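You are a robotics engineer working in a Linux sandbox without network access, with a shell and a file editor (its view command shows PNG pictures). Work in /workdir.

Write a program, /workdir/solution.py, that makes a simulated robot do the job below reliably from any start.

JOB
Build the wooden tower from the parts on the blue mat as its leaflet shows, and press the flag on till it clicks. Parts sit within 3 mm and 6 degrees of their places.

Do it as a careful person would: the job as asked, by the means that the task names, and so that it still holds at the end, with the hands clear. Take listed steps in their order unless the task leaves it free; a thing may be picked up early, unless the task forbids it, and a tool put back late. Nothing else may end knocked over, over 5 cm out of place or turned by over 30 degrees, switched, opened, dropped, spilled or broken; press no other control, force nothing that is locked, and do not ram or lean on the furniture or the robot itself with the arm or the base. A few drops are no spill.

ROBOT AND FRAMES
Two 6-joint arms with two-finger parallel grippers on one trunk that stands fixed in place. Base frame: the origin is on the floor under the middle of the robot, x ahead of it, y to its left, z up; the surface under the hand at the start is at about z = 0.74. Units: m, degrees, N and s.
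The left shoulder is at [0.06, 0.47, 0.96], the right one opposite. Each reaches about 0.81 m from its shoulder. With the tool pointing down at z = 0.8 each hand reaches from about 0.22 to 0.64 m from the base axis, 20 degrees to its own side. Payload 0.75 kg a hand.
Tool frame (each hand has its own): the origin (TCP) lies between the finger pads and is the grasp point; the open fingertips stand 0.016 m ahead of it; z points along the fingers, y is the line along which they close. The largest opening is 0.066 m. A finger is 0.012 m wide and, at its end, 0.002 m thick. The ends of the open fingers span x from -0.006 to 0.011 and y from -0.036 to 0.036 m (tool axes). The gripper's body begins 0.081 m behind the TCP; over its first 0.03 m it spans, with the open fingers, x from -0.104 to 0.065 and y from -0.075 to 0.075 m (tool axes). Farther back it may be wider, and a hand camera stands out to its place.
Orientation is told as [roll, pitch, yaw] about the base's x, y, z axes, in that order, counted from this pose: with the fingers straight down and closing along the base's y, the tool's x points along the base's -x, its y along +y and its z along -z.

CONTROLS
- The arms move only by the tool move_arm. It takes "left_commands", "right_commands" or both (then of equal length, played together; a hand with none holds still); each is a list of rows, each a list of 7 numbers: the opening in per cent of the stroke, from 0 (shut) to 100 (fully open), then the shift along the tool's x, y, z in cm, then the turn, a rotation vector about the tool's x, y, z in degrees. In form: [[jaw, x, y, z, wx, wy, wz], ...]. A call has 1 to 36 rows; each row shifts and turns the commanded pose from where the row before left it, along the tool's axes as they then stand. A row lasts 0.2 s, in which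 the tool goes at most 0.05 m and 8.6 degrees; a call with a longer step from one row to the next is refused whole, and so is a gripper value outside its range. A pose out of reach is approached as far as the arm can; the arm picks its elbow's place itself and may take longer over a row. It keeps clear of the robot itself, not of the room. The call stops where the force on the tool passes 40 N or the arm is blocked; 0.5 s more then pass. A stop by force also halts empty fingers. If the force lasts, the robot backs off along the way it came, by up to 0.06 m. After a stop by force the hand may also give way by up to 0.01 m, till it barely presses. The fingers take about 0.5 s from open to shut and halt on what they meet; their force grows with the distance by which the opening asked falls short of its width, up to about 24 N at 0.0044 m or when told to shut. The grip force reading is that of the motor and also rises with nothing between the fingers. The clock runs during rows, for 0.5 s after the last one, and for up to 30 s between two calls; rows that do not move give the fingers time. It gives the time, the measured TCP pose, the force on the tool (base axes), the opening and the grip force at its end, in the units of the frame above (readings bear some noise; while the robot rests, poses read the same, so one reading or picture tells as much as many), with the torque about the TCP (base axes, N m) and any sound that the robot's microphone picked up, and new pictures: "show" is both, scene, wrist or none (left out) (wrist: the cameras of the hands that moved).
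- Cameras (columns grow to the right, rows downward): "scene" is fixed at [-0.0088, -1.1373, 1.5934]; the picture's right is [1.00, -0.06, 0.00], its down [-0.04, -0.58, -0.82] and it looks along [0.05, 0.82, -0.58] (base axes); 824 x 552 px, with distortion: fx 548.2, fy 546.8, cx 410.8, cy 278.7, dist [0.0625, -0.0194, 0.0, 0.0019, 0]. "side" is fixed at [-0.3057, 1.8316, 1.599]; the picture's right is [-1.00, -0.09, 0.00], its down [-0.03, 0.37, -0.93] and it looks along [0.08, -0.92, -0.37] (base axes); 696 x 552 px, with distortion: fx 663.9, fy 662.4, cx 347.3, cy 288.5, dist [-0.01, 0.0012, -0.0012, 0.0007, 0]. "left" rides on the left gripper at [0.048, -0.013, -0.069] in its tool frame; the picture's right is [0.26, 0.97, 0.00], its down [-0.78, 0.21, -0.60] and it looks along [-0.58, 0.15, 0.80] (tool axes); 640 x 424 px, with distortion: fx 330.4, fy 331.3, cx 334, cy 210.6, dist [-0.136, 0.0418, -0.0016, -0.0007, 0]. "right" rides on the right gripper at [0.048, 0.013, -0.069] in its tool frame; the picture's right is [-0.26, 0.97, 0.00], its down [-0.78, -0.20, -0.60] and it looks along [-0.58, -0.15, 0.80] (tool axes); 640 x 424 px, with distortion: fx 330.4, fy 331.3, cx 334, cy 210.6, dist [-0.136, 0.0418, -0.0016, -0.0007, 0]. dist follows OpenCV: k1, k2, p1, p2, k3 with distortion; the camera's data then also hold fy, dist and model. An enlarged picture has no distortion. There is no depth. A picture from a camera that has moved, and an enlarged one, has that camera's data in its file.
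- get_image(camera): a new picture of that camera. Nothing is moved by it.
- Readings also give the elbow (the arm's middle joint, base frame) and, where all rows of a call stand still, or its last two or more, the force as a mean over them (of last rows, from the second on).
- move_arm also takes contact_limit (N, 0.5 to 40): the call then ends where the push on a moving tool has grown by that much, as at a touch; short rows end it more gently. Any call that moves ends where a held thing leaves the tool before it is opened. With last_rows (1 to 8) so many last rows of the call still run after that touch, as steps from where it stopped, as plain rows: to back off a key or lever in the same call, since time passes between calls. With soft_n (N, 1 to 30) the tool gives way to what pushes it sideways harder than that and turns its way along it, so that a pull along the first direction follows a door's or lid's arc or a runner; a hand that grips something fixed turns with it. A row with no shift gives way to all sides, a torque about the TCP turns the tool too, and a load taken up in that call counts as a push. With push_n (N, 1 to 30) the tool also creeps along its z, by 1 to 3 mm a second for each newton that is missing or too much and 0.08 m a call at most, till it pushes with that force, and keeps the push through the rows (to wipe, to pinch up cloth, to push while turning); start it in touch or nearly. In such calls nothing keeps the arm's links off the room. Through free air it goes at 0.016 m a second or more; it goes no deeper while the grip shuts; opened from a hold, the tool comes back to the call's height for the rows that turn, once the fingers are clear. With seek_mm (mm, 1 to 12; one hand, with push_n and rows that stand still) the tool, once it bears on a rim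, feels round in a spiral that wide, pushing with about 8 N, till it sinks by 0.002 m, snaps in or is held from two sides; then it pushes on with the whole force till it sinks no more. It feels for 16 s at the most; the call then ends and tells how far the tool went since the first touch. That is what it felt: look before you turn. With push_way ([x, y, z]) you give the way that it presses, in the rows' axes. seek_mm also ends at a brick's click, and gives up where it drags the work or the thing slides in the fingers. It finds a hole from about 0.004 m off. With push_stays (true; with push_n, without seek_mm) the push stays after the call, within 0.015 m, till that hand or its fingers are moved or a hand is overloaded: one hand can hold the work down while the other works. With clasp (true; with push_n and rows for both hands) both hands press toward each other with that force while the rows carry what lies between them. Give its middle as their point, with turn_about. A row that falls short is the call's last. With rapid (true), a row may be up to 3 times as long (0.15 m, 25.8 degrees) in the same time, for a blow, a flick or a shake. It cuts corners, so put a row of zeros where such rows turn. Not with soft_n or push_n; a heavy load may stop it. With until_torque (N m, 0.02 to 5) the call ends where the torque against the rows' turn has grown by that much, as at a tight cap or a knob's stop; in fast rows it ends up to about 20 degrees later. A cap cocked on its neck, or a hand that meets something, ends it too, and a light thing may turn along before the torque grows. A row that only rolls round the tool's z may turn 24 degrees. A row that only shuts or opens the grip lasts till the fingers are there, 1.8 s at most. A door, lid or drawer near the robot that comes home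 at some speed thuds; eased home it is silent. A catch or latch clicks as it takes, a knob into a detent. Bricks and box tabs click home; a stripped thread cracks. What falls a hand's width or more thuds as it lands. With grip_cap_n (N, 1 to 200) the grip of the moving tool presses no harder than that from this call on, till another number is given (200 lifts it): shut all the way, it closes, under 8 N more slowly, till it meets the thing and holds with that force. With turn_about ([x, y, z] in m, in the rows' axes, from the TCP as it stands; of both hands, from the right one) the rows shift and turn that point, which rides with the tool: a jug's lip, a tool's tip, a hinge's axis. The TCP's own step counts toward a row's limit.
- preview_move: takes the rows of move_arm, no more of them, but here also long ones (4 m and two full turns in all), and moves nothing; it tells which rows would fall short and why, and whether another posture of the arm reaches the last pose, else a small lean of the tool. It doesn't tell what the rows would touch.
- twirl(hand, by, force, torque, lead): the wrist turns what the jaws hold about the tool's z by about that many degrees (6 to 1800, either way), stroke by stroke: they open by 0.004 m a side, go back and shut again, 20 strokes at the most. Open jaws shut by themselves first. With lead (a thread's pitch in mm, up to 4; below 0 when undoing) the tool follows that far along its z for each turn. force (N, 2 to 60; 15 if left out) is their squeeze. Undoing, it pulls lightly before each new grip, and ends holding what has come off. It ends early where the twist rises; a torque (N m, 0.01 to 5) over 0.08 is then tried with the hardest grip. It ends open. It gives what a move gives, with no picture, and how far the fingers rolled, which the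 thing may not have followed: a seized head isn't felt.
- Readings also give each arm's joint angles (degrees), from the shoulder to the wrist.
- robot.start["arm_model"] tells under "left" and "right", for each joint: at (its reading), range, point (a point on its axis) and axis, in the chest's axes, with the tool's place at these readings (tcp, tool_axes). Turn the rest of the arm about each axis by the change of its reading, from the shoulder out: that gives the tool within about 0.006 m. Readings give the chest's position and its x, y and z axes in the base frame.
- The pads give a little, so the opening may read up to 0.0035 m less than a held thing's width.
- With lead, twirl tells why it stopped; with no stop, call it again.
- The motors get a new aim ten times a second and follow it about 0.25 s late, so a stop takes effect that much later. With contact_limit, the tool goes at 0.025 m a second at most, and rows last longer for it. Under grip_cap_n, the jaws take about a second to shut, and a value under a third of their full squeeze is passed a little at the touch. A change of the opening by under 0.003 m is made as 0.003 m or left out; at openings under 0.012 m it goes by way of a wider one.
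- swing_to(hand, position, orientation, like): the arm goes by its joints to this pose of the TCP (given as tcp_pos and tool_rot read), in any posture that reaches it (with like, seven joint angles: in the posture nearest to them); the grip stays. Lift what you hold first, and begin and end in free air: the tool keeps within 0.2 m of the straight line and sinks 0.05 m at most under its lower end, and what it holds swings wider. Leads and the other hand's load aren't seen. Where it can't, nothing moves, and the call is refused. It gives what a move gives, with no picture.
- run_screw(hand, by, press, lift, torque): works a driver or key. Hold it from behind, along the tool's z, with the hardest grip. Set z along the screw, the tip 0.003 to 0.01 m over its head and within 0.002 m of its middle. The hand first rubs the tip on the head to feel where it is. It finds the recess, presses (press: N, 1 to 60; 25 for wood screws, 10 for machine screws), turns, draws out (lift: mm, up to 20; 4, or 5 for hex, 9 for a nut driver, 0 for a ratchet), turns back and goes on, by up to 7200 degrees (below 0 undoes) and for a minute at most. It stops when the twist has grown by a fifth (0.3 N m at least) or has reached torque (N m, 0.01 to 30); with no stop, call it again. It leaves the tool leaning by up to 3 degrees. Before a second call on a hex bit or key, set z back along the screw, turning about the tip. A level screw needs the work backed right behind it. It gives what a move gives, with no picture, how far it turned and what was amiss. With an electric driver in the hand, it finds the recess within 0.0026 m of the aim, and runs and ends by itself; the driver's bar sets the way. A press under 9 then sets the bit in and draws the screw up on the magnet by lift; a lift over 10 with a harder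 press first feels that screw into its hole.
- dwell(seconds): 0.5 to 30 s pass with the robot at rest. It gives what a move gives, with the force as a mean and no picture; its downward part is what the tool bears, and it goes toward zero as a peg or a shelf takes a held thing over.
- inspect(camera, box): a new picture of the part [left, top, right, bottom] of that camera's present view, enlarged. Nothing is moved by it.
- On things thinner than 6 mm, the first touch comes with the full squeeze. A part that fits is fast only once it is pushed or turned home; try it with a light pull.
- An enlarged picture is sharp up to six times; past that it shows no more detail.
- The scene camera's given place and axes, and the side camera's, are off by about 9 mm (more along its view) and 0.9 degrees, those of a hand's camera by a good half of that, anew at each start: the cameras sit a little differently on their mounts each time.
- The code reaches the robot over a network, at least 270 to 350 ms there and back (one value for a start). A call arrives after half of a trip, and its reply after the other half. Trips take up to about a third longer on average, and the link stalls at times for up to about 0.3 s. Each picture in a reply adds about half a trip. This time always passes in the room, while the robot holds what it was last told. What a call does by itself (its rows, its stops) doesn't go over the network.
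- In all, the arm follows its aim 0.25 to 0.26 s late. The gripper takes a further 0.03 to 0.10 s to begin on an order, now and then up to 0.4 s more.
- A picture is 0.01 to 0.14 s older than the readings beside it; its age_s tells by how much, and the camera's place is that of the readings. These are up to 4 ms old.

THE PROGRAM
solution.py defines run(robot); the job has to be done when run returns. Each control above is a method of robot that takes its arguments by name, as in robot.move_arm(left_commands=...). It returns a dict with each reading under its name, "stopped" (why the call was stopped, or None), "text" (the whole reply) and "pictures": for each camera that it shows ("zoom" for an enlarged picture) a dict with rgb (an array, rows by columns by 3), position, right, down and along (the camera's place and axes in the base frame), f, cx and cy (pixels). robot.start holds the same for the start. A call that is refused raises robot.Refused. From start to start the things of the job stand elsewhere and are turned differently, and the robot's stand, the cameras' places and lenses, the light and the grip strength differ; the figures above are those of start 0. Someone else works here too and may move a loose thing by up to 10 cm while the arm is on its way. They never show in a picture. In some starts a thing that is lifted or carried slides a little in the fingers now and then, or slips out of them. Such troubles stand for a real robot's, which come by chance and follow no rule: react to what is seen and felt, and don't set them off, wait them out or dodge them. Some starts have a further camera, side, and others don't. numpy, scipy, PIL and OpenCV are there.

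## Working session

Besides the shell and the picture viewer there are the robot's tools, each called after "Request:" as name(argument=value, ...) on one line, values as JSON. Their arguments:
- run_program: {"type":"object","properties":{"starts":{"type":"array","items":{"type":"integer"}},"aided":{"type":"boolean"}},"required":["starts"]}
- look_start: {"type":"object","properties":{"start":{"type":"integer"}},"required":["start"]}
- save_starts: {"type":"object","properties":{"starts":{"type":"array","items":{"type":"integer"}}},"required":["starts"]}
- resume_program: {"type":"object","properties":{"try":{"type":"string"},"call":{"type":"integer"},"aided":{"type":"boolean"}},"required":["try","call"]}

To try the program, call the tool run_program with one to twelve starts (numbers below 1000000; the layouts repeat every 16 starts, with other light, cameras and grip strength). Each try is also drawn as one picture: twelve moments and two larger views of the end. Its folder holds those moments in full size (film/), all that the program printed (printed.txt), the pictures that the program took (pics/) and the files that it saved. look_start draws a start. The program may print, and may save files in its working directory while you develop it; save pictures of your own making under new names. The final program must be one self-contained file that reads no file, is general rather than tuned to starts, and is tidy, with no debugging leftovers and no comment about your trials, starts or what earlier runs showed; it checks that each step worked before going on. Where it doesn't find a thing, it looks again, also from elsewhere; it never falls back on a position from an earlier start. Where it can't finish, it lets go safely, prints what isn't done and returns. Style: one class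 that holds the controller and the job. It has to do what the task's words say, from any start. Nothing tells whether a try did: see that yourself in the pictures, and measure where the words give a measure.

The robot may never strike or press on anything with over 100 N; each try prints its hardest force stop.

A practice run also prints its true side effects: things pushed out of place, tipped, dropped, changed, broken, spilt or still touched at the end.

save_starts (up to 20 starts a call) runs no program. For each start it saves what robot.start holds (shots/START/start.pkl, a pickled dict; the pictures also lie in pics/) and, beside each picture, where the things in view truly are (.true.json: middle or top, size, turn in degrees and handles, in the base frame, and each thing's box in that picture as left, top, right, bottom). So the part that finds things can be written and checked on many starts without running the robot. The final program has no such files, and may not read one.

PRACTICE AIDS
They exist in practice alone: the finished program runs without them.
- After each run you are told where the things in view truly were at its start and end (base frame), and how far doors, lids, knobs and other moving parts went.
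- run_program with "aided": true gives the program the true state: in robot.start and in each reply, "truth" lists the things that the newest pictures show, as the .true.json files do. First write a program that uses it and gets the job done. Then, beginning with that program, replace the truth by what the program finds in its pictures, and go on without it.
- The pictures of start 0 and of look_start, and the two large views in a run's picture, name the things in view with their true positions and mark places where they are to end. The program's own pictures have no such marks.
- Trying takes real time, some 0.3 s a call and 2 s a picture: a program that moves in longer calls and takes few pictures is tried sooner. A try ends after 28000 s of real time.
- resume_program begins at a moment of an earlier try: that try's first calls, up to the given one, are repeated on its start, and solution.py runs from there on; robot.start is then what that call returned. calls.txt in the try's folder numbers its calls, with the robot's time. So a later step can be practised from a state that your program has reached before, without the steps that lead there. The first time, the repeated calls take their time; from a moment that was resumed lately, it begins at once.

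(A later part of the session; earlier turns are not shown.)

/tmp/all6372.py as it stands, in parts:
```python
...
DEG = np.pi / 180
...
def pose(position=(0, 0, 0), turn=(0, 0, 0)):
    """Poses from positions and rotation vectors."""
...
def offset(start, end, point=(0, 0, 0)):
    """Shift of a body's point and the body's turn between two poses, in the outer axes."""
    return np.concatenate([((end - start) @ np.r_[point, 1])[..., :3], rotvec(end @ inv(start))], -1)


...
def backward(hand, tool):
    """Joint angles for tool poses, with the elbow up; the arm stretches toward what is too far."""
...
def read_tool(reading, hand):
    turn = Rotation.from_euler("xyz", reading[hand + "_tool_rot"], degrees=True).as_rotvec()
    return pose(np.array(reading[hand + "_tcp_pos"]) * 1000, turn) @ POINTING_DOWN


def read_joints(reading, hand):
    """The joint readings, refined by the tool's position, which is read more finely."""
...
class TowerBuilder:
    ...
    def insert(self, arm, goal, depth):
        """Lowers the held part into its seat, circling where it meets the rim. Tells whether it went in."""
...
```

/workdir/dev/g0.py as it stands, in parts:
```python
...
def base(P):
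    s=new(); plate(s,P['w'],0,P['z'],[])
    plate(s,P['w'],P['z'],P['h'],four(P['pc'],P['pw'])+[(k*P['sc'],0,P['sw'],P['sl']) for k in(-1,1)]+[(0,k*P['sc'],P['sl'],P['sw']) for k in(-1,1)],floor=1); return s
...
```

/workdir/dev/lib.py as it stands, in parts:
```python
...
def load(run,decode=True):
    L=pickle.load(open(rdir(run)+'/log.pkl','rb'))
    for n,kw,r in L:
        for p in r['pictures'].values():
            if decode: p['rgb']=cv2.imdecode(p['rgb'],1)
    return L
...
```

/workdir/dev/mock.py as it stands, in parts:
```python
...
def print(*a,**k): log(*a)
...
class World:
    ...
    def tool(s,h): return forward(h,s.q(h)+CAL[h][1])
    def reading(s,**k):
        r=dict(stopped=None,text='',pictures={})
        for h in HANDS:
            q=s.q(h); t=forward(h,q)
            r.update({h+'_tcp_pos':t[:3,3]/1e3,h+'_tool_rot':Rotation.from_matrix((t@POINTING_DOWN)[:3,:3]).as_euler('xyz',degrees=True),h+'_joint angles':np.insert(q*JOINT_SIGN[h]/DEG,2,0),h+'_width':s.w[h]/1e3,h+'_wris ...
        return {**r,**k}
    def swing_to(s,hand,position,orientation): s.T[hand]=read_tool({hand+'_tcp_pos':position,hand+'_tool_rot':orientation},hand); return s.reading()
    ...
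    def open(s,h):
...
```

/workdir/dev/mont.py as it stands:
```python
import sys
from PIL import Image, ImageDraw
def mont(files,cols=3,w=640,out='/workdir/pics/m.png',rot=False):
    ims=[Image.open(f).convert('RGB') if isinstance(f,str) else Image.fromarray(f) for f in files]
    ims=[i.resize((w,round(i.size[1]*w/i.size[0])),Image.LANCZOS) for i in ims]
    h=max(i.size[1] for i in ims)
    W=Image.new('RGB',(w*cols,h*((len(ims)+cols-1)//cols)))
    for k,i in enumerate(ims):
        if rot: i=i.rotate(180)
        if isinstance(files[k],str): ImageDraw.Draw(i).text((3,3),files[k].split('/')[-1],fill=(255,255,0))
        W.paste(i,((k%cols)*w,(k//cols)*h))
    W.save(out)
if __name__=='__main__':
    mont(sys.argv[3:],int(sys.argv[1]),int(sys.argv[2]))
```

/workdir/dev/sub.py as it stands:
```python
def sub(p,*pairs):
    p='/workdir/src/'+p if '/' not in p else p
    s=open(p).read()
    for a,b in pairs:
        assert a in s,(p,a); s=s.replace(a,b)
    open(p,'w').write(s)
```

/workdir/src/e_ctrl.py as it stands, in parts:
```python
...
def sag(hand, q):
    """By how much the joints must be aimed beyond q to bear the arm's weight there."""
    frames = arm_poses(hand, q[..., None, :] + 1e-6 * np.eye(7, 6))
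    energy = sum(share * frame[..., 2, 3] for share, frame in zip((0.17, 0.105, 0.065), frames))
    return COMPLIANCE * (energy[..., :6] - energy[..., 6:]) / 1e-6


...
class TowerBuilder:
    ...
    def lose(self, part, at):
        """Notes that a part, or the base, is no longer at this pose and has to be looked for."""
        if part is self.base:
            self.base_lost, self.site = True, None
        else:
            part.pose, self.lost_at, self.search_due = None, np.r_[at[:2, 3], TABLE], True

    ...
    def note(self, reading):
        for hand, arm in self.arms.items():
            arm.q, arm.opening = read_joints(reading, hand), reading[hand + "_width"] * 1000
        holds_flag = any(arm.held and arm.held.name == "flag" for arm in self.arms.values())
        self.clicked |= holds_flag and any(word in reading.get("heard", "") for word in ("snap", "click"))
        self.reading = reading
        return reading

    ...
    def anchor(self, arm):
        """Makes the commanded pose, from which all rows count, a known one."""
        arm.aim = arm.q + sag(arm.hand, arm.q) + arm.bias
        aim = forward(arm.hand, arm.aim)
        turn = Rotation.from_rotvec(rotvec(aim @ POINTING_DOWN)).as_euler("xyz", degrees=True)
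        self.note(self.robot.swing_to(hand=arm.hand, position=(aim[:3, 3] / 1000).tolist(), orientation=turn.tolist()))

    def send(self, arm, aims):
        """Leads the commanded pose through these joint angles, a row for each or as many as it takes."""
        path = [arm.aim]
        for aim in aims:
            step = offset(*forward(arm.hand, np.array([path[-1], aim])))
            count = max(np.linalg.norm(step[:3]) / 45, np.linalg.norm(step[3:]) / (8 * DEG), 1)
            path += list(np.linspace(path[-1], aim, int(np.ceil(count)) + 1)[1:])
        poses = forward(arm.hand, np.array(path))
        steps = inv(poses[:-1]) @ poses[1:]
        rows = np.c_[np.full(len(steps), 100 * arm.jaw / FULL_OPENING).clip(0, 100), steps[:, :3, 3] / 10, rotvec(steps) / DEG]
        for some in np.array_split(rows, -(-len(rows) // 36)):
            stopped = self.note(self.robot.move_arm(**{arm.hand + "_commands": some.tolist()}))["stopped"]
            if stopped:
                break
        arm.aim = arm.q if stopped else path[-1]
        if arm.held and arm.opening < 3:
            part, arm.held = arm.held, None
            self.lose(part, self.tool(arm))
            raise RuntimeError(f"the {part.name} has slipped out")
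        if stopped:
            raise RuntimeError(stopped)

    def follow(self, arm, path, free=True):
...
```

```bash
cd /workdir; cat src/i_job.py src/z_run.py; cat dev/hook.py
```

```text
    # ------------------------------------------------------------ handling a part

    def pick(self, plan):
        """Closes the fingers on a part."""
        arm, part, grasp, planned = plan.arm, plan.part, plan.grasp, plan.part.pose
        arm.jaw, stand_off = plan.opening, grasp @ pose(-STAND_OFF * Z)
        part.failures += 1
        self.travel(arm, part.pose @ stand_off)
        for _ in range(3):
            before = part.pose = settled(part.pose)
            self.check(arm, part, [3, 3, 2, 0.012, 0.012, 0.05] if before[2, 2] > 0.999 else [3, 3, 2, 0.04, 0.04, 0.05])
            if (abs(offset(planned, part.pose)) > [12, 12, 12, 0.2, 0.2, 0.2]).any():
                raise RuntimeError(f"the {part.name} has moved")
            if (abs(offset(before, part.pose, apply(grasp, PAD[None])[0])) < [3, 3, 3, 0.06, 0.06, 0.06]).all():
                break
            self.stroke(arm, part.pose @ stand_off)
        self.stroke(arm, part.pose @ grasp @ pose(-12 * Z))
        self.settle(arm, part.pose @ grasp, PAD, [1.3, 1.3, 1.3])
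        arm.in_hand = inv(self.tool(arm)) @ part.pose @ grasp @ inv(plan.square_on)
        self.grip(arm, 0)
        if not plan.width - 4 < arm.opening < plan.opening - 5:
            self.grip(arm, plan.opening)
            self.stroke(arm, part.pose @ stand_off, free=False)
            raise RuntimeError(f"the fingers have missed the {part.name}")
        arm.held, part.pose = part, part.pose if part is self.base else None
        part.failures -= 1

    def let_go(self, arm):
        arm.held = None
        self.grip(arm, arm.opening + 11)
        self.stroke(arm, self.tool(arm) @ pose(-STAND_OFF * Z), free=False)

    def release(self, arm):
        """Lets go, and looks at how the part has come to rest."""
        part = arm.held
        part.pose = self.tool(arm) @ arm.in_hand
        self.let_go(arm)
        self.check(arm, part, [2, 2, 2, 0.03, 0.03, 0.03])

    def set_down(self, arm, goal):
        """Puts the held part on the table."""
        self.travel(arm, pose(25 * Z) @ goal @ inv(arm.in_hand))
        self.check_held(arm)
        self.stroke(arm, pose(10 * Z) @ goal @ inv(arm.in_hand))
        self.stroke(arm, pose(-2 * Z) @ goal @ inv(arm.in_hand), 4, free=False)
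        self.release(arm)

    def slide_base(self):
        """Pinches the base's rim and slides it to the site. Where no pinch gets it there, it stays."""
        plan = self.plan([self.base], [self.site], GRASPS["base"])
        if plan is None:
            self.site = self.base.pose
            return
        self.pick(plan)
        height = (self.tool(plan.arm) @ plan.arm.in_hand)[2, 3] - TABLE + 1
        self.stroke(plan.arm, pose(height * Z) @ self.site @ inv(plan.arm.in_hand), 6, free=False)
        self.release(plan.arm)

    def find_hole(self, arm):
        """Shows the dome's underside to the other hand's camera, to learn how its square hole is turned."""
        def best(mover, tools, merit):
            slack = joint_room(self.joints(mover, tools))
            costs = np.where(slack > 2 * DEG, -10 * (merit + slack.clip(None, 15 * DEG)), np.inf)
            return tools[varied(costs, arm.held).argmin()]

        other = next(other for other in self.arms.values() if other is not arm)
        side, shape, twists = np.sign(SHOULDER[other.hand][1]), arm.held.shape, np.arange(0, 360, 15)
        spot = np.array([self.base.pose[0, 3] + 110, 0, TABLE + 370])
        swing, roll, twist = grid(np.arange(-30, 31, 15), np.arange(60, 101, 10), twists).T * DEG
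        tools = pose(spot) @ spin(Z, swing) @ spin(X, side * roll) @ spin(Z, twist) @ inv(arm.in_hand)
        self.travel(arm, best(arm, tools, 0.3 * roll.clip(None, 90 * DEG) - 0.1 * abs(swing)))
        dome, ahead = self.tool(arm) @ arm.in_hand, apply(other.mount, 200 * SIGHT_LINE[None])[0]
        swing, pitch, twist = grid(np.arange(-45, 46, 15), np.arange(40, 101, 10), twists).T * DEG
        tools = pose(dome[:3, 3]) @ spin(Z, swing) @ spin(X, -side * pitch) @ spin(Z, twist) @ POINTING_DOWN @ pose(-ahead)
        other.jaw = FULL_OPENING
        self.travel(other, best(other, tools, unit(dome[:3, 3] - (tools @ other.mount)[:, :3, 3]) @ dome[:3, 2]), alone=False)
        view = self.zoom(other, apply(dome, shape.corners), 22)
        fingers = [(digit, inv(dome) @ at) for digit, at in fingers_at(self.tool(arm), arm.opening)]
        found = search(view, shape, dome, [6, 6, 6, 0.02, 0.02, 0.02], attached=fingers)
        cover = [(digit, found.pose @ at) for digit, at in fingers]
        fits = [fit(view, shape, found.pose @ spin(Z, yaw), [4, 4, 4, 0.1, 0.1, 0.1], (4, 3, 2, 1.4, 1, 1), cover=cover)
                for yaw in np.arange(-45, 45, 15) * DEG]
        hole = max(fits, key=lambda f: f.score)
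        self.park(other)
        if hole.score < 0.5:
            raise RuntimeError("the dome's hole does not show")
        arm.in_hand = arm.in_hand @ spin(Z, heading(inv(dome) @ hole.pose))

    def vantage(self, arm, hover, support):
        """A pose near the hover from which the camera sees past the held part onto its support."""
        shifts = np.r_[[0 * Z], [spin(Z, turn)[:3, 0] * reach for reach in (25, 50, 90) for turn in np.arange(0, 360, 45) * DEG]]
        tools, heights, merits = pose(shifts) @ hover, height_map(self.bodies(), TABLE, 7), []
        for tool, shift in zip(tools, shifts):
            way = pose(np.outer((0.35, 0.7, 1), shift)) @ hover
            clear = joint_room(self.joints(arm, tool)) > 2 * DEG and intrusion(heights, apply(way, self.carried(arm))).max() < 0
            cover = fingers_at(tool, arm.opening) + [(arm.held.shape, tool @ arm.in_hand)]
            seen = len(edge_points(moved(arm.lens, tool), support, cover).points) if clear or not shift.any() else 0
            merits.append(np.log(seen + 0.1) - np.linalg.norm(shift) / 80)
        return tools[np.argmax(merits)]

    def sight(self, arm, step, seat):
        """Looks at the held part and its support in one picture. Returns the pose that the part is to have."""
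        seats = [(part.shape, part.seat) for part in self.built()]
        below = [(part.shape, part.seat) for part in self.built() if part.name == step.below] or [(self.base.shape, np.eye(4))]
        support = [(shape, self.base.pose @ at) for shape, at in below]
        self.travel(arm, self.vantage(arm, self.base.pose @ pose((step.depth + 20) * Z) @ seat @ inv(arm.in_hand), support))
        held = (arm.held.shape, self.tool(arm) @ arm.in_hand)
        view = self.zoom(arm, np.concatenate([apply(at, shape.corners) for shape, at in support + [held]]), 10)
        if not self.check_held(arm, view):
            raise RuntimeError(f"the {arm.held.name} is not as it was in the fingers")
        cover = [(arm.held.shape, self.tool(arm) @ arm.in_hand)] + [(part.shape, part.pose) for part in self.loose()]
        tower = search(view, self.base.shape, self.base.pose, [3, 3, 2, 0.004, 0.004, 0.015], cover, seats)
        (shape, first), guess = below[0], tower.pose @ below[0][1]
        cover += [(s, tower.pose @ at) for s, at in [(self.base.shape, np.eye(4))] + seats if s is not shape]
        found = search(view, shape, guess, [1.2, 1.2, 0.5, 0.005, 0.005, 0.02], cover, [(s, inv(first) @ at) for s, at in below[1:]])
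        if min(tower.score, found.score) < 0.5:
            self.lose(self.base, None)
            raise RuntimeError("the tower is not where it was")
        self.base.pose = level(tower.pose)
        goal = self.base.pose @ seat
        goal[:3, 3] = (found.pose @ inv(first) @ seat)[:3, 3]
        return goal

    def press(self, arm, goal):
        """Presses the held flag straight down, harder and harder, till it clicks. Tells whether it did."""
        for force in range(8, 64, 4):
            if self.clicked or force > 8 and self.reading[arm.hand + "_wrist_force"][2] > 33:
                break
            slope = jacobian(arm.hand, arm.q)
            miss = offset(self.tool(arm), goal @ inv(arm.in_hand)) * [1, 1, 0, 1, 1, 1]
            torque = slope.T @ np.r_[-force * Z, np.cross((goal - self.tool(arm))[:3, 3], -force * Z)]
            self.send(arm, [arm.q + sag(arm.hand, arm.q) + arm.bias + np.linalg.solve(slope, miss) + torque / STIFFNESS] * 3)
        self.follow(arm, [arm.q], free=False)
        return self.clicked

    def insert(self, arm, goal, depth):
        """Lowers the held part into its seat, circling where it meets the rim. Tells whether it went in."""
        def tool(place):
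            return goal @ pose(place) @ inv(arm.in_hand)

        def place():
            return (inv(goal) @ self.tool(arm) @ arm.in_hand)[:3, 3]

        def goes_in():
            if place()[2] < depth - 1.8:
                self.stroke(arm, tool(-3 * Z), 3, free=False)
            return place()[2] < depth / 2

        self.stroke(arm, tool((depth + 20) * Z), 15)
        self.stroke(arm, tool((depth + 11) * Z))
        turns, middle = np.arange(16) * np.pi / 4, np.zeros(3)
        for radius, push in ((1.2, 2.5), (1.7, 1.5), (2.2, 2.5), (2.8, 1), (1.7, 3.5)):
            self.settle(arm, tool((depth + 4) * Z), arm.in_hand[:3, 3], [0.7, 0.7, 2.5])
            self.stroke(arm, tool(middle + (depth - 3.5) * Z), 3.8, free=False)
            if goes_in():
                return True
            levels = place()[2] - np.linspace(0.5, push, len(turns))
            helix = np.r_[np.c_[radius * np.cos(turns), radius * np.sin(turns), levels], [(levels[-1] - 1) * Z]]
            self.follow(arm, self.reachable(arm, tool(middle + helix)), free=False)
            if goes_in():
                return True
            middle = np.clip(middle - 0.6 * place() * [1, 1, 0], -2, 2)
        return False

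    def leave_seated(self, arm):
        """Lets go of a part in its seat. The tower is checked if that seems amiss, or if a step is complete."""
        part, at = arm.held, self.tool(arm) @ arm.in_hand
        part.seat = arm.seat
        self.let_go(arm)
        found = self.close_look(arm, part, at, [2, 2, 2, 0.03, 0.03, 0.03])
        complete = all(other.seat is not None for other in self.parts if other.name == part.name)
        self.audit_due = complete or found.score < 0.55 or not sits(offset(self.base.pose @ part.seat, found.pose), 5)

    def seat(self, arm, step, seats):
        """Puts the held part into the handiest of the seats."""
        part = arm.held
        for _ in range(4):
            choice = self.handiest(arm, self.base.pose @ seats)
            if choice is None:
                raise RuntimeError(f"the {part.name} cannot be seated as it is held")
            arm.seat = seats[choice]
            goal = self.sight(arm, step, arm.seat)
            if self.handiest(arm, goal[None]) is None:
                continue
            home = self.insert(arm, goal, step.depth)
            if part.name == "flag":
                home = self.clicked or home and self.press(arm, goal)
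            elif home:
                home = self.check_held(arm) and sits(offset(goal, self.tool(arm) @ arm.in_hand), step.depth)
            if home:
                return self.leave_seated(arm)
            self.stroke(arm, pose((step.depth + 12) * Z) @ self.tool(arm), 5, free=False)
        raise RuntimeError(f"the {part.name} does not go in")

    def put_aside(self, arm):
        """Frees the hand after a setback."""
        part = arm.held
        if self.clicked:
            return self.leave_seated(arm)
        if part is self.base:
            return self.release(arm)
        part.failures += 1
        self.grip(arm, 0)
        for rest in onward_rests(part.name, self.tool(arm) @ arm.in_hand) + [grounded(part.shape, self.tool(arm) @ arm.in_hand)]:
            stops = self.stops(part, [rest])
            choice = self.handiest(arm, stops)
            if choice is not None:
                return self.set_down(arm, stops[choice])
        raise LookupError(f"there is no room for the {part.name}")

    # ------------------------------------------------------------ the job

    def prepare(self):
        """Calibrates the arms, and finds the base, the parts and the mat."""
        for arm in self.arms.values():
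            self.anchor(arm)
            arm.parked = False
        self.calibrate()
        self.survey(WIDE_STATIONS, 450, -0.25, LAID_OUT)
        self.survey(CLOSE_STATIONS, 380, 0.3, LAID_OUT)
        self.find_missing()
        self.map_mat()

    def move_away(self, part, reserved=False):
        """Carries a part that is in the way to a free place."""
        plan = self.plan_carry([part], self.stops(part, onward_rests(part.name, part.pose), reserved))
        self.pick(plan)
        self.set_down(plan.arm, plan.goal)

    def build_on(self, step, parts):
        """Carries one of the parts to a free seat of the step, or to a stop on the way."""
        taken = [part.seat[:3, 3] for part in self.built()]
        turns = SHAPES[step.name].alike if len(step.seats) > 1 else QUARTER_TURNS
        seats = np.concatenate([seat @ turns for seat in step.seats if not any(np.allclose(seat[:3, 3], at) for at in taken)])
        plan = self.plan_carry(parts, self.base.pose @ seats)
        self.pick(plan)
        if not plan.last:
            return self.set_down(plan.arm, plan.goal)
        if step.name == "dome":
            self.find_hole(plan.arm)
        self.seat(plan.arm, step, seats)

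    def carry_on(self):
        """Makes the next carry: clears the tower, brings the base within reach, or follows the leaflet."""
        step = next(step for step in LEAFLET if any(part.name == step.name and part.seat is None for part in self.parts))
        self.site = self.choose_site() if self.site is None else self.site
        off_site = len(self.built()) < 8 and (abs(offset(self.base.pose, self.site)) > [15, 15, 15, 0.15, 0.15, 0.15]).any()
        topmost, due = self.perched()[:1], [part for part in self.loose() if part.name == step.name]
        if topmost and (off_site or topmost[0].name != step.name):
            self.move_away(topmost[0])
        elif off_site:
            swept, in_the_way = self.corridor(self.site)
            self.move_away(in_the_way[0], swept) if in_the_way else self.slide_base()
        elif due:
            self.build_on(step, topmost or due)
        else:
            self.find_missing(thorough=True)
            if not any(part.name == step.name for part in self.loose()):
                raise LookupError(f"a {step.name} is nowhere to be seen")

    def advance(self):
        """Does the one thing that is due next. Tells whether there was any."""
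        holder = next((arm for arm in self.arms.values() if arm.held), None)
        if holder:
            self.put_aside(holder)
        elif self.mat is None:
            self.prepare()
        elif self.base_lost:
            self.find_base()
        elif self.audit_due and self.built():
            self.audit()
        elif self.clicked:
            return False
        elif self.search_due:
            self.find_missing()
        else:
            self.carry_on()
        return True

    def build(self):
        setbacks = 0
        for _ in range(MOST_ACTIONS):
            try:
                if not self.advance():
                    return
            except (RuntimeError, self.robot.Refused) as setback:
                print("Setback:", setback)
                setbacks, self.audit_due = setbacks + 1, True
                if setbacks > MOST_SETBACKS:
                    raise

    def clear_hands(self):
        """Sets down what is still held, and parks both arms."""
        for arm in self.arms.values():
            for action in (self.put_aside, self.let_go, self.park):
                try:
                    if arm.held or action == self.park and not arm.parked:
                        action(arm)
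                except Exception as trouble:
                    print(f"While clearing the {arm.hand} hand:", trouble)

    def work(self):
        """Does the job. Where it cannot be finished, lets go safely and tells what is left."""
        try:
            self.build()
        except Exception as trouble:
            print("Stopped:", trouble)
        self.clear_hands()
        left = [part.name for part in self.parts if part.seat is None]
        print("Not in the tower: " + ", ".join(left) if left else "The tower is built and the flag has clicked home.")


def run(robot):
    TowerBuilder(robot).work()

import pickle, time, io, zlib, base64, traceback
np.set_printoptions(precision=2,suppress=True,linewidth=200)
U=np.array([1,1,1,1/DEG,1/DEG,1/DEG])
ALLSH={**SHAPES,'f-1':FINGERS[-1],'f1':FINGERS[1]}; SHID={id(v):k for k,v in ALLSH.items()}
class Pk(pickle.Pickler):
    def persistent_id(s,o): return SHID.get(id(o))
class Upk(pickle.Unpickler):
    def persistent_load(s,k): return ALLSH[k]
def dumps(o): f=io.BytesIO(); Pk(f).dump(o); return f.getvalue()
def loads(b): return Upk(io.BytesIO(b)).load()
class Recorder:
    def __init__(s,robot,first=0): s.r=robot; s.start=robot.start; s.Refused=robot.Refused; s.log=[('start',{},s.slim(robot.start))]; s.t0=time.time(); s.first=first; s.time=0
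    def slim(s,r):
        r=dict(r); r['pictures']={k:{**p,'rgb':cv2.imencode('.png',np.ascontiguousarray(p['rgb']))[1]} for k,p in (r.get('pictures') or {}).items()}; return r
    def __getattr__(s,name):
        def call(**kw):
            r=getattr(s.r,name)(**kw); s.log.append((name,kw,s.slim(r))); s.time=r.get('time',s.time)
            snd=[l for l in r['text'].split('\n') if any(w in l for w in('click','sound','thud','crack','heard'))]
            if snd or r['stopped']: ev('!!',snd,r['stopped'])
            return r
        return call
    def n(s): return len(s.log)-1+s.first
MOVES=[]; FITS=[]; CHECK=[]; EV=[]; CTX=[]; REC=[None]
def ev(*a): EV.append('%d %.0fs %s%s'%(REC[0].n(),REC[0].time,' '*len(CTX),' '.join(map(str,a))))
def brief(a):
    if isinstance(a,Record):
        if hasattr(a,'grasp'): t=a.part.pose@a.grasp if a.part.pose is not None else a.grasp; return '%s %s at %s tilt %.0f effort %.1f%s'%(a.arm.hand,a.part.name,t[:2,3].round(),np.degrees(np.arccos(-t[2,2].clip(-1,1))),a.effort,'' if a.last else ' ->stop')
        return getattr(a,'name',None) or getattr(a,'hand','')
    if isinstance(a,np.ndarray) and a.shape==(4,4): return '%s y%.1f'%(a[:3,3].round(1),heading(a)/DEG)
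    return a if isinstance(a,(bool,np.bool_,int,float,str)) else ''
def wrap(name,loud=True):
    f=getattr(TowerBuilder,name)
    def g(s,*a,**k):
        if loud: ev(name,*[brief(x) for x in a])
        CTX.append(name)
        try: r=f(s,*a,**k)
        except Exception as e:
            if not hasattr(e,'told'): ev('RAISE',repr(e)); e.told=1
            raise
        finally: CTX.pop()
        if loud and r is not None and name not in QUIET_RESULT: ev(' ->',brief(r))
        return r
    setattr(TowerBuilder,name,g)
QUIET_RESULT=('first_sight',)
for _n in 'calibrate find_missing find_base pick release set_down slide_base find_hole sight press insert seat put_aside back_off review audit'.split():
    if hasattr(TowerBuilder,_n): wrap(_n)
for _n in 'identify check check_held'.split(): wrap(_n,False)
DEPTH=[0]
def wrapfit(f):
    def g(view,shape,guess,spread,*a,**k):
        DEPTH[0]+=1
        try: r=f(view,shape,guess,spread,*a,**k)
        finally: DEPTH[0]-=1
        if not DEPTH[0] and CTX and not (CTX[-1]=='identify' and f.__name__=='fit') and CTX[-1]!='calibrate':
            FITS.append(Record(i=REC[0].n(),ctx=CTX[-1],kind=f.__name__,shape=shape,guess=guess,spread=spread,a=a,k=k,r=r,view=Record(**{**vars(view),'rgb':None,'filtered':{}})))
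            if CTX[-1]!='identify': ev('#%d'%(len(FITS)-1),CTX[-1],f.__name__,SHID[id(shape)],'sc %.2f seen %.2f'%(r.score,r.seen),(offset(guess,r.pose,shape.centre)*U).round(1))
        return r
    return g
search,fit=wrapfit(search),wrapfit(fit)
_follow=TowerBuilder.follow
def follow_(s,arm,path,*a,**k):
    q0=arm.q; ok=_follow(s,arm,path,*a,**k); MOVES.append((arm.hand,q0,np.array(path),arm.aim.copy(),arm.q.copy(),REC[0].n()))
    if CTX and CTX[-1] in('insert','pick','set_down','release','slide_base'):
        ev('  mv miss',(offset(forward(arm.hand,path[-1]+arm.error),s.tool(arm),PAD)*U).round(1),'F',s.reading[arm.hand+'_wrist_force'],'w %.1f'%arm.opening)
    return ok
TowerBuilder.follow=follow_
_advance=TowerBuilder.advance
def state(s):
    d={k:v for k,v in vars(s).items() if k not in('robot','reading')}; return zlib.compress(dumps(d),1)
def advance_(s):
    for a in s.arms.values(): a.lens.rgb=None
    CHECK.append((REC[0].n(),state(s))); ev('CHECKPOINT %d built %d'%(len(CHECK)-1,len(s.built()))); return _advance(s)
TowerBuilder.advance=advance_
RESUME=None
def main(robot): TowerBuilder(robot).work()
def run(robot):
    rec=REC[0]=Recorder(robot)
    if RESUME:
        rec.first,st,pics=pickle.loads(base64.b64decode(RESUME)); rec.start={**robot.start,'pictures':pics}
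        def prepare(s): vars(s).update(loads(zlib.decompress(st)))
        TowerBuilder.prepare=prepare
        _note=TowerBuilder.note
        TowerBuilder.note=lambda s,r: _note(s,r) if 'left_tcp_pos' in r else None
    try: main(rec)
    except Exception: ev(traceback.format_exc()); print(traceback.format_exc()[-600:])
    finally:
        pickle.dump(rec.log,open('log.pkl','wb')); open('dbg.pkl','wb').write(dumps(dict(moves=MOVES,fits=FITS,check=CHECK,first=rec.first))); open('ev.txt','w').write('\n'.join(EV)+'\n')
        print('real %.0f s, %d calls'%(time.time()-rec.t0,len(rec.log)))
```

```bash
cd /workdir; cat dev/mock.py; cat dev/mk.sh
```

```text
# mock.py SEED0 SEED1 [p_slip p_knock] : kinematic logic simulator (perception stubbed from truth)
import os; os.environ['PAR']='1'; os.environ['OMP_NUM_THREADS']='1'; os.environ['OPENBLAS_NUM_THREADS']='1'
exec(open('/workdir/dev/lib.py').read()); cv2.setNumThreads(1)
import traceback
if not os.path.exists('/tmp/mockbase.pkl'):
    R=Run('21.24'); b0=R.builder(0); L0=R.L[0][2]
    for p in L0['pictures'].values(): p['rgb']=np.zeros((424,640,3),'u1')
    pickle.dump((L0,{h:(a.mount,a.error) for h,a in b0.arms.items()},b0.blue,b0.base.pose),open('/tmp/mockbase.pkl','wb'))
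L0,CAL,BLUE,_=pickle.load(open('/tmp/mockbase.pkl','rb'))
V=int(os.environ.get('V',0)); LOG=[]
def log(*a):
    LOG.append(' '.join(map(str,a)))
    if V: _print(LOG[-1],flush=True)
_print=print
def print(*a,**k): log(*a)
def radial(p): return min(np.hypot(*(p[:2]-SHOULDER[h][:2])) for h in HANDS)
def ctx():
    f=sys._getframe(); out=[]
    while f:
        if f.f_code.co_name in vars(TowerBuilder): out.append(f.f_code.co_name)
        f=f.f_back
    return '<'.join(out[2:6])
class World:
    class Refused(Exception): pass
    def __init__(s,seed,slip,knock):
        s.rng=r=np.random.default_rng(seed); s.start=L0; s.n=0; s.slip=slip; s.knock=knock; s.things=[]; s.picks=0
        s.base=s.add('base',pose([r.uniform(480,590),r.uniform(-170,60),TABLE],r.uniform(0,7)*Z))
        yaw=r.integers(4)*np.pi/2+r.uniform(-.3,.3); s.base.pose=pose(s.base.pose[:3,3],yaw*Z)
        for st in sorted(LEAFLET,key=lambda st:-SHAPES[st.name].radius):
            for _ in st.seats:
                t=s.add(st.name,None); rest=RESTS[st.name][1+r.integers(2) if st.name=='flag' else 0]
                while True:
                    p=np.array([r.uniform(265,770),r.uniform(-400,430),TABLE])
                    if radial(p)>(740 if st.name in('arch','large leg','small leg') else 690) or (p[0]>640 and r.random()<.5): continue
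                    t.pose=pose(p,r.uniform(0,7)*Z)@rest
                    if s.free(t,16): break
        s.lift={h:0 for h in HANDS}; s.T={h:read_tool(L0,h) for h in HANDS}; s.w={h:66. for h in HANDS}; s.held={h:None for h in HANDS}
        s.victim=r.choice([t for t in s.things if t.name in('base','large leg','large deck','wide shaft')]) if r.random()<.6 else None; s.fall=None; s.hits=0
    def add(s,name,at): s.things.append(Record(name=name,shape=SHAPES[name],pose=at,seat=None)); return s.things[-1]
    def free(s,t,gap):
        c=centre_of(t.shape,t.pose); sp=span_of(t.shape,t.pose)
        for o in s.things:
            if o is t or o.pose is None: continue
            if o.name in('base','large deck') and o.pose[2,2]>.9:
                w=75 if o.name=='base' else 50
                if np.linalg.norm((abs(apply(inv(o.pose),c[None])[0,:2])-w).clip(0))<sp*.85+gap: return False
            elif np.linalg.norm((centre_of(o.shape,o.pose)-c)[:2])<.85*(sp+span_of(o.shape,o.pose))+gap: return False
        return True
    def drop(s,t,far,rests=None):
        r=s.rng; c=centre_of(t.shape,t.pose); t.seat=None
        rests=rests or [x for k,x in enumerate(RESTS[t.name]) if k==0 or x[2,2]>-.9 and (abs(x[2,2])>.5 or 'deck' not in t.name) or 'deck' in t.name and k==1]
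        for k in range(1000):
            p=np.r_[c[:2]+r.normal(0,far*(1+k/20),2),TABLE]
            if p[0]<250 or radial(p)>700: continue
            t.pose=pose(p,r.uniform(0,7)*Z)@rests[r.integers(len(rests))]
            if s.free(t,3): break
        log('  [world]',t.name,'lies at',p[:2].round(),'up',t.pose[2,:3].round(1))
    def q(s,h):
        q=backward(h,pose(s.lift[h]*Z)@s.T[h]); q=q-sag(h,q-sag(h,q))-b.arms[h].bias; q[1]=min(q[1],70.5*DEG); return q
    def tool(s,h): return forward(h,s.q(h)+CAL[h][1])
    def reading(s,**k):
        r=dict(stopped=None,text='',pictures={})
        for h in HANDS:
            q=s.q(h); t=forward(h,q)
            r.update({h+'_tcp_pos':t[:3,3]/1e3,h+'_tool_rot':Rotation.from_matrix((t@POINTING_DOWN)[:3,:3]).as_euler('xyz',degrees=True),h+'_joint angles':np.insert(q*JOINT_SIGN[h]/DEG,2,0),h+'_width':s.w[h]/1e3,h+'_wrist_force':[0,0,0]})
        return {**r,**k}
    def swing_to(s,hand,position,orientation): s.T[hand]=read_tool({hand+'_tcp_pos':position,hand+'_tool_rot':orientation},hand); return s.reading()
    def shut(s,h):
        tool=s.tool(h); line=grid((1,6),np.arange(-s.w[h]/2,s.w[h]/2,.5),(9,14)); s.w[h]=0
        for t in s.things:
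            m=within(t.shape,apply(inv(t.pose)@tool,line),0)
            if m.any():
                s.w[h]=np.ptp(line[m,1]); s.held[h]=(t,inv(tool)@t.pose); t.seat=None; s.picks+=1
                if t is not s.base and s.rng.random()<s.slip: s.fall=8
                return
    def open(s,h):
        t=s.held[h][0]; s.held[h]=None; s.fall=None
        for st in LEAFLET:
            for seat in st.seats if st.name==t.name else ():
                for at in seat@(t.shape.alike if len(st.seats)>1 else QUARTER_TURNS):
                    if (abs(offset(s.base.pose@at,t.pose))<[2,2,5,.06,.06,.1]).all():
                        t.seat=at; t.pose=s.base.pose@at
                        if s.rng.random()<s.knock and t.name!='flag':
                            o=s.rng.choice([o for o in s.things if o.seat is not None and o.seat[2,3]>=at[2,3]-(70 if t.name=='large deck' else 0)]); log('  [world] knocks out',o.name); s.drop(o,30)
                        return
        low=apply(t.pose,t.shape.corners)[:,2].min()-TABLE
        if low>4: log('!! RELEASED',t.name,'%.0f high'%low,ctx()); s.hits+=1
        rest=max((x@a for x in RESTS[t.name] for a in t.shape.alike),key=lambda x:x[2,:3]@t.pose[2,:3]); dot=rest[2,:3]@t.pose[2,:3]
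        if dot>.99 or t.name in('dome','flag') and abs(t.pose[2,2]-rest[2,2])<.1:
            c=centre_of(t.shape,t.pose); fix=pose(turn=np.cross((t.pose@np.r_[rest[2,:3],0])[:3],Z)*(dot>.99)); t.pose=pose([*c[:2],TABLE])@grounded(t.shape,fix@t.pose)
        elif t.pose[2,2]>.85 or 'deck' in t.name and t.pose[2,2]>.1: s.drop(t,8,RESTS[t.name][:1])
        else: s.drop(t,12,[x for x in RESTS[t.name] if x[2,2]>-.1 and (x[2,2]>.9 or 'deck' not in t.name)])
    def collide(s,h):
        tool=s.tool(h); held=s.held[h]; pts=arm_points(h,s.q(h)+CAL[h][1],hand_points(s.w[h])); n=len(pts)
        if held and held[0] is not s.base: pts=np.r_[pts,apply(held[0].pose,held[0].shape.corners)]
        if pts[:n,2].min()<TABLE-3.5 or pts[:,2].min()<TABLE-4.5: return 'table %.0f'%(TABLE-pts[:,2].min())
        for t in s.things:
            if held and (t is held[0] or held[0] is s.base and t.seat is not None): continue
            near=np.flatnonzero(np.linalg.norm(pts-centre_of(t.shape,t.pose),axis=1)<t.shape.radius)
            if len(near):
                m=within(t.shape,apply(inv(t.pose),pts[near]),-1)&((near<n)|(t.seat is None and t is not s.base)|('insert' not in ctx() and 'press' not in ctx() and 'let_go' not in ctx()))
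                if m.any(): k=near[m][0]; return '%s by %s'%(t.name,'finger' if k<len(FINGER_POINTS) else 'hand' if k<len(HAND_POINTS) else 'forearm' if k<n else 'load')
    def move_arm(s,**k):
        s.n+=1; hit=None; out={}
        for h in HANDS:
            for row in k.get(h+'_commands',[]):
                assert np.linalg.norm(row[1:4])<5 and np.linalg.norm(row[4:])<8.6 and 0<=row[0]<=100
                s.T[h]=s.T[h]@pose(np.array(row[1:4])*10,np.array(row[4:])*DEG); s.lift[h]=0; tool=s.tool(h)
                if s.held[h]:
                    t,ih=s.held[h]
                    for at in [s.base.pose@x for st in LEAFLET if st.name==t.name for x in st.seats]:
                        d=(tool@ih-at)[:3,3]
                        if abs(d[:2]).max()<4 and -25<d[2]<0: s.lift[h]=-d[2]; tool=s.tool(h)
                if row[0]:
                    if s.held[h]: s.open(h)
                    s.w[h]=row[0]*.661
                elif not s.held[h] and s.w[h]: s.shut(h)
                if s.held[h]:
                    t,ih=s.held[h]; t.pose=level(tool@ih) if t is s.base else tool@ih
                    for o in s.things:
                        if o.seat is not None: o.pose=s.base.pose@o.seat
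                    if s.fall is not None:
                        s.fall-=1
                        if s.fall<0:
                            s.fall=None; s.held[h]=None; s.w[h]=0; log('  [world] slip',t.name); s.drop(t,40)
                            for o in s.things:
                                if o is not t and o.seat is None and o.shape.centre[2]>15 and o.pose[2,2]>.9 and np.linalg.norm((o.pose-t.pose)[:2,3])<60: s.drop(o,15)
                            s.T[h]=forward(h,s.q(h)); return s.reading(stopped='left the tool')
                v=s.victim
                if v and np.linalg.norm(tool[:3,3]-centre_of(v.shape,v.pose))<150:
                    s.victim=None; p0=v.pose
                    for _ in range(99):
                        v.pose=pose(np.r_[s.rng.uniform(-70,70,2),0])@p0@spin(Z,s.rng.normal(0,.15))
                        if s.free(v,25 if v is s.base else 5) and radial(v.pose[:3,3])<740 and v.pose[0,3]>280: break
                        v.pose=p0
                    log('  [world] moves',v.name,(v.pose-p0)[:2,3].round())
                hit=hit or s.collide(h)
        if hit: log('!! HIT',hit,ctx(),'call',s.n); s.hits+=1
        if 'press' in [sys._getframe(i).f_code.co_name for i in (2,3)]: out['heard']='snap'
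        return s.reading(**out)
    def inspect(s,camera,box):
        p=L0['pictures'][camera]; z=640/(box[2]-box[0]); return {'pictures':{'zoom':dict(rgb=p['rgb'],f=p['f']*z,cx=(p['cx']-box[0])*z,cy=(p['cy']-box[1])*z)}}
    def get_image(s,camera): return {'pictures':{camera:{k:v for k,v in L0['pictures'][camera].items() if k!='dist'}}}
_mv=make_view
def make_view(picture,camera,cover=()):
    v=_mv({k:x for k,x in picture.items() if k!='dist'},camera,cover); v.camera0=camera; return v
def fit(view,shape,guess,spread,widths=None,start=None,cover=(),attached=(),wide=2.0):
    frame=view.camera@inv(view.camera0); best=None; lim=wide*np.array(spread)+[1.5,1.5,1.5,.03,.03,.03]
    for t in W.things:
        if t.shape is shape and np.linalg.norm(centre_of(shape,frame@t.pose)-centre_of(shape,guess))<60:
            at=frame@t.pose; opts=at@shape.alike
            if t.name=='dome' and (widths is None or len(widths)!=6): opts=[TowerBuilder.keep_yaw(t,guess,at)]
            for o in opts:
                if (abs(offset(guess,o,shape.centre))<lim).all(): best=(t,o)
    at=best[1] if best else guess; bodies=[(shape,at)]+[(x,at@y) for x,y in attached]
    e=edge_points(view,bodies,view.cover+list(cover))
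    if len(e.points)<8: return Record(pose=guess,score=0.,seen=0)
    seen=len(e.points)/(~hidden(edge_points(view,bodies).points,view.eye,bodies)).sum()
    if not best: return Record(pose=guess,score=.25,seen=seen)
    others=[(t.shape,frame@t.pose) for t in W.things if t is not best[0] and not (attached and t.seat is not None)]
    sc=.8-.55*hidden(e.points[::3]+1.2*unit(view.eye-e.points[::3]),view.eye,others).mean()
    return Record(pose=nudge(at,np.r_[W.rng.normal(0,.2,3),0,0,0]),score=sc,seen=seen)
def search(view,shape,guess,spread,cover=(),attached=(),tries=3): return fit(view,shape,guess,spread,None,None,cover,attached,3.0)
def candidates(view,shape,rests,middle,reach,level,count):
    return [t.pose for t in W.things if t.shape is shape and abs(t.pose[:2,3]-middle[:2]).max()<reach and in_picture(view,project(view,centre_of(shape,t.pose))[0],12)
            and any(abs(r[2,2]-t.pose[2,2])<.2 for r in rests) and (t.pose[2,3]<TABLE+60 and t.seat is None)]
def wooden(*a): return True
def on_table(view,mask): return BLUE
def calibrate(s):
    s.base.pose=W.base.pose
    for h,a in s.arms.items(): a.mount,a.error=CAL[h]; a.lens=make_view(L0['pictures'][h],a.mount)
TowerBuilder.calibrate=calibrate
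_follow=TowerBuilder.follow
def follow(s,arm,path,free=True):
    arm.friction=-0.38*abs(sag(arm.hand,np.array(path)[-1])); _follow(s,arm,path,False)
TowerBuilder.follow=follow
_pick=TowerBuilder.pick
def pick(s,p):
    t=p.part.pose@p.grasp; log('pick',p.arm.hand,p.part.name,p.part.pose[:3,3].round(),'up',p.part.pose[2,:3].round(1),'tilt %.0f effort %.1f'%(np.degrees(np.arccos(-t[2,2].clip(-1,1))),p.effort),'twist' if not np.allclose(p.grasp,p.square_on) else '','' if p.last else '->stop %s up %.1f'%(p.goal[:2,3].round(),p.goal[2,2]),'t%.0f'%(time.process_time()-T0)); _pick(s,p)
TowerBuilder.pick=pick
_build=TowerBuilder.build
def build(s):
    try: _build(s)
    except Exception as e:
        if type(e) not in (LookupError,RuntimeError): log('!! CRASH',traceback.format_exc()[-700:])
        raise
TowerBuilder.build=build
if __name__=='__main__':
  for seed in range(int(sys.argv[1]),int(sys.argv[2])):
    LOG.clear(); T0=time.process_time(); W=World(seed,*map(float,(sys.argv[3:5] or (0,0)))); b=TowerBuilder(W); b.work()
    ok=sum(t.seat is not None for t in W.things); open('/tmp/mock_%d.txt'%seed,'w').write('\n'.join(LOG)+'\n')
    _print('seed',seed,'OK' if ok==20 else 'FAIL %d'%ok,'picks',W.picks,'hits',W.hits,'setbacks',sum('Setback' in l for l in LOG),'cpu %.0f'%(time.process_time()-T0),'|',' ; '.join(l[:110] for l in LOG if l.startswith(('!!','Stopped','While')))[:500],flush=True)
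#!/bin/bash
# usage: mk.sh (final) | mk.sh dbg | mk.sh dbg extra.py... 
cd /workdir
if [ -z "$1" ]; then cat src/[a-z]_*.py > solution.py; else shift; cat src/[a-z]_*.py dev/hook.py "$@" > solution.py; fi
python3 -c "import ast;ast.parse(open('solution.py').read())" && wc -l solution.py
```

```bash
cd /workdir; ls /tmp/mock_* 2>/dev/null; head -30 /tmp/mock_100.txt; cat dev/lib.py | head -40
```

```text
/tmp/mock_0.txt
/tmp/mock_1.txt
/tmp/mock_100.txt
/tmp/mock_101.txt
/tmp/mock_102.txt
/tmp/mock_103.txt
/tmp/mock_104.txt
/tmp/mock_2.txt
/tmp/mock_3.txt
/tmp/mock_4.txt
/tmp/mock_5.txt
/tmp/mock_6.txt
/tmp/mock_7.txt
pick right arch [302. -33. 740.] up [-0.  0.  1.] tilt 0 effort 0.5   t6
pick right wide shaft [418. -73. 740.] up [0. 0. 1.] tilt 0 effort 0.6   t8
pick right cabin [359. -50. 740.] up [-0. -0.  1.] tilt 0 effort 0.6   t10
pick right base [572. -33. 740.] up [0. 0. 1.] tilt 10 effort 1.4   t10
pick left large leg [421. 315. 740.] up [-0. -0.  1.] tilt 18 effort 1.2   t11
pick left large leg [408. 129. 740.] up [ 0. -0.  1.] tilt 18 effort 1.3   t12
  [world] slip large leg
  [world] large leg lies at [461. 132.] up [ 0.9  0.  -0.4]
Setback: the large leg has slipped out
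pick left large leg [330. 112. 740.] up [-0.  0.  1.] tilt 18 effort 1.4   t13
  [world] slip large leg
  [world] large leg lies at [348. 149.] up [0. 0. 1.]
Setback: the large leg has slipped out
pick left large leg [352. 143. 740.] up [ 0. -0.  1.] tilt 21 effort 1.5   t15
!! HIT large leg by finger follow<stroke<pick<pick call 98
!! HIT large leg by finger follow<stroke<settle<pick call 99
!! HIT large leg by finger follow<stroke<settle<pick call 100
!! HIT large leg by finger follow<stroke<settle<pick call 101
!! HIT large leg by finger follow<stroke<settle<pick call 102
!! HIT large leg by finger follow<stroke<settle<pick call 103
!! HIT large leg by finger pick<pick<build_on<carry_on call 105
!! HIT large leg by finger follow<stroke<pick<pick call 106
Setback: the fingers have missed the large leg
pick right large leg [ 611. -249.  740.] up [-0.  0.  1.] tilt 21 effort 1.8   t16
pick left large leg [353. 144. 740.] up [0. 0. 1.] tilt 18 effort 1.8   t17
!! HIT large leg by finger follow<stroke<pick<pick call 124
!! HIT large leg by finger follow<stroke<settle<pick call 125
!! HIT large leg by finger follow<stroke<settle<pick call 126
!! HIT large leg by finger follow<stroke<settle<pick call 127
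!! HIT large leg by finger follow<stroke<settle<pick call 128
import sys,glob,pickle,json,time,os,io,zlib,base64
sys.path.insert(0,'/workdir/dev')
_all='/tmp/all%d.py'%os.getpid() if os.environ.get('PAR') else '/tmp/all.py'
open(_all,'w').write(''.join(open(_f).read() for _f in sorted(glob.glob('/workdir/src/[a-z]_*.py')))); exec(compile(open(_all).read(),_all,'exec'))
from mont import mont
np.set_printoptions(precision=2,suppress=True,linewidth=200)
U=np.array([1,1,1,1/DEG,1/DEG,1/DEG])
ALLSH={**SHAPES,'f-1':FINGERS[-1],'f1':FINGERS[1]}; SHID={id(v):k for k,v in ALLSH.items()}
class Upk(pickle.Unpickler):
    def persistent_load(s,k): return ALLSH[k]
def loads(b): return Upk(io.BytesIO(b)).load()
def draw(v,bodies,img=None,k=1,cover=(),col=None):
    img=cv2.resize(v.rgb,None,fx=k,fy=k,interpolation=cv2.INTER_CUBIC).clip(0,255).astype('u1') if img is None else img
    e=edge_points(v,list(bodies),list(cover))
    for p,a,K in zip((e.pixels+.5)*k-.5,e.normal,e.printed):
        t=np.array([a[1],-a[0]])*1.5
        cv2.line(img,tuple(((p-t)*16).astype(int)),tuple(((p+t)*16).astype(int)),col or [(0,255,255),(255,0,0)][int(K)],1,cv2.LINE_AA,4)
    return img
def campose(p):
    T=np.eye(4); T[:3,:3]=Rotation.from_matrix(np.c_[p['right'],p['down'],p['along']]).as_matrix(); T[:3,3]=np.array(p['position'])*1000; return T
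def rdir(run):
    run=str(run)
    if os.path.isdir(run): return run
    n,_,s=run.partition('.'); return sorted(glob.glob('/workdir/runs/%03d_*%s'%(int(n),'start'+s if s else '')))[0]
def load(run,decode=True):
    L=pickle.load(open(rdir(run)+'/log.pkl','rb'))
    for n,kw,r in L:
        for p in r['pictures'].values():
            if decode: p['rgb']=cv2.imdecode(p['rgb'],1)
    return L
class Dummy:
    class Refused(Exception): pass
    def __init__(s,L): s.start=L[0][2]
class Run:
    def __init__(s,run):
        s.dir=rdir(run); s.L=load(run,False); vars(s).update(loads(open(s.dir+'/dbg.pkl','rb').read()))
    def call(s,i): return s.L[i-s.first]
    def pic(s,i):
        p=dict(list(s.call(i)[2]['pictures'].values())[0]); p['rgb']=cv2.imdecode(p['rgb'],1); return p
    def view(s,k):
```

```bash
cd /workdir; grep -l "left the\|leaves\|slip" runs/021*/ev.txt; grep -h "!!" runs/021*/ev.txt | cut -c1-260 | grep -v "snap" | head -20
```

```text
runs/021_start17/ev.txt
runs/021_start29/ev.txt
151 419s   !! [] stopped in row 8 (left hand): the held thing left the tool; the commanded pose is now the measured one
578 1420s   !! [] stopped in row 5 (right hand): the force on the tool passed its limit at 40 N (the readings are from after the stop); the commanded pose is now the measured one
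605 1454s   !! ['heard: thud, thud, thud'] None
737 1861s  !! [] stopped in row 1 (right hand): the force on the tool passed its limit at 59 N (the readings are from after the stop); the commanded pose is now the measured one
333 803s   !! [] stopped in row 9 (right hand): the held thing left the tool; the commanded pose is now the measured one
575 1384s   !! ['heard: thud'] stopped in row 8 (right hand): the held thing left the tool; the commanded pose is now the measured one
```

```bash
cd /workdir; cat > /tmp/a.py <<'E'
exec(open('/workdir/dev/lib.py').read())
for run,i0 in (('21.17',151),('21.29',333),('21.29',575),('21.17',578)):
    L=load(run,False)
    for i in (i0-1,i0):
        print(run,i,L[i][0],L[i][2]['stopped'])
    if not L[i0][2]['stopped']: continue
    print([ (L[i][0]) for i in range(i0+1,i0+6)])
    h='left' if 'left_commands' in L[i0][1] else 'right'
    # integrate commanded pose from measured
    T=read_tool(L[i0][2],h); out=[]
    for i in range(i0+1,min(len(L),i0+80)):
        n,kw,r=L[i]
        if n=='swing_to' and kw['hand']==h: print('swing at',i); break
        if r['stopped']: break
        if n=='move_arm' and h+'_commands' in kw:
            for row in kw[h+'_commands']: T=T@pose(np.array(row[1:4])*10,np.array(row[4:])*DEG)
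            q=read_joints(r,h); out.append((backward(h,T)-q-sag(h,q))/DEG)
    print(' after',np.mean(out,0) if out else None,len(out))
E
python3 /tmp/a.py; grep -n "def send" -A22 keep/src_v1/e_ctrl.py | tail -12
```

```text
21.17 150 move_arm None
21.17 151 move_arm stopped in row 8 (left hand): the held thing left the tool; the commanded pose is now the measured one
['move_arm', 'move_arm', 'inspect', 'inspect', 'inspect']
 after [0.04 0.97 0.15 0.01 0.17 0.03] 24
21.29 332 move_arm None
21.29 333 move_arm stopped in row 9 (right hand): the held thing left the tool; the commanded pose is now the measured one
['move_arm', 'move_arm', 'inspect', 'inspect', 'inspect']
 after [-0.09  1.26  0.86  0.38 -0.23 -0.12] 23
21.29 574 move_arm None
21.29 575 move_arm stopped in row 8 (right hand): the held thing left the tool; the commanded pose is now the measured one
['move_arm', 'move_arm', 'inspect', 'inspect', 'move_arm']
 after [-0.05  0.91  0.8   0.67 -0.24 -0.19] 66
105-            if self.note(self.robot.move_arm(**{arm.hand + "_commands": some.tolist()}, **options))["stopped"]:
106-                arm.aim = arm.q
107-                raise RuntimeError(self.reading["stopped"])
108-        arm.aim = path[-1]
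109-        if arm.held and arm.opening < 3:
110-            raise RuntimeError(f"the {arm.held.name} has slipped out")
111-
112-    def follow(self, arm, path, free=True):
113-        """Moves through these readings, aiming beyond them by the sag and the friction of each joint.
114-
115-        In free air, what the arm falls short by improves the aim of the next move.
116-        """Traceback (most recent call last):
  File "/tmp/a.py", line 5, in <module>
    print(run,i,L[i][0],L[i][2]['stopped'])
                ~^^^
IndexError: list index out of range
```

```bash
cd /workdir; cat > /tmp/a.py <<'E'
import sys; sys.path.insert(0,'/workdir/dev')
from sub import sub
sub('e_ctrl.py',('''        arm.aim = arm.q if stopped else path[-1]
        if arm.held and arm.opening < 3:
            part, arm.held = arm.held, None
            self.lose(part, self.tool(arm))
            raise RuntimeError(f"the {part.name} has slipped out")
        if stopped:
            raise RuntimeError(stopped)
''','''        arm.aim = path[-1]
        if arm.held and arm.opening < 3:
            self.lose(arm.held, self.tool(arm))
            stopped, arm.held = f"the {arm.held.name} has slipped out", None
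        if stopped:
            self.anchor(arm)
            raise RuntimeError(stopped)
'''),('''        self.note(self.robot.swing_to(hand=arm.hand, position=(aim[:3, 3] / 1000).tolist(), orientation=turn.tolist()))
''','''        self.note(self.robot.swing_to(hand=arm.hand, position=(aim[:3, 3] / 1000).tolist(), orientation=turn.tolist(),
                                      like=list(self.reading[arm.hand + "_joint angles"])))
'''))
sub('/workdir/dev/mock.py',('def swing_to(s,hand,position,orientation):','def swing_to(s,hand,position,orientation,like):'),
("if (abs(offset(s.base.pose@at,t.pose))<[2,2,5,.06,.06,.1]).all():","if (abs(offset(s.base.pose@at,t.pose))<np.array([2,2,5,.06,.06,.1])*(3 if t.name=='flag' else 1)).all():"))
E
python3 /tmp/a.py; cat dev/sub.py; (timeout 560 python3 dev/mock.py 100 104 0.25 0 > /tmp/m1.txt 2>&1 & timeout 560 python3 dev/mock.py 104 108 0.25 0 > /tmp/m2.txt 2>&1; wait); cat /tmp/m1.txt /tmp/m2.txt
```

```text
def sub(p,*pairs):
    p='/workdir/src/'+p if '/' not in p else p
    s=open(p).read()
    for a,b in pairs:
        assert a in s,(p,a); s=s.replace(a,b)
    open(p,'w').write(s)
seed 100 FAIL 3 picks 11 hits 2 setbacks 3 cpu 48 | !! HIT large leg by finger let_go<release<set_down<build_on call 124 ; !! HIT large leg by finger follow<stroke<let_go<release call 125 ; Stopped: there is no way to carry the large leg
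seed 101 OK picks 39 hits 0 setbacks 11 cpu 133 | 
seed 102 OK picks 45 hits 2 setbacks 12 cpu 175 | !! HIT small leg by finger let_go<release<set_down<build_on call 434 ; !! HIT small leg by finger follow<stroke<let_go<release call 435
seed 103 OK picks 32 hits 0 setbacks 6 cpu 87 | 
seed 104 OK picks 38 hits 0 setbacks 13 cpu 114 | 
```

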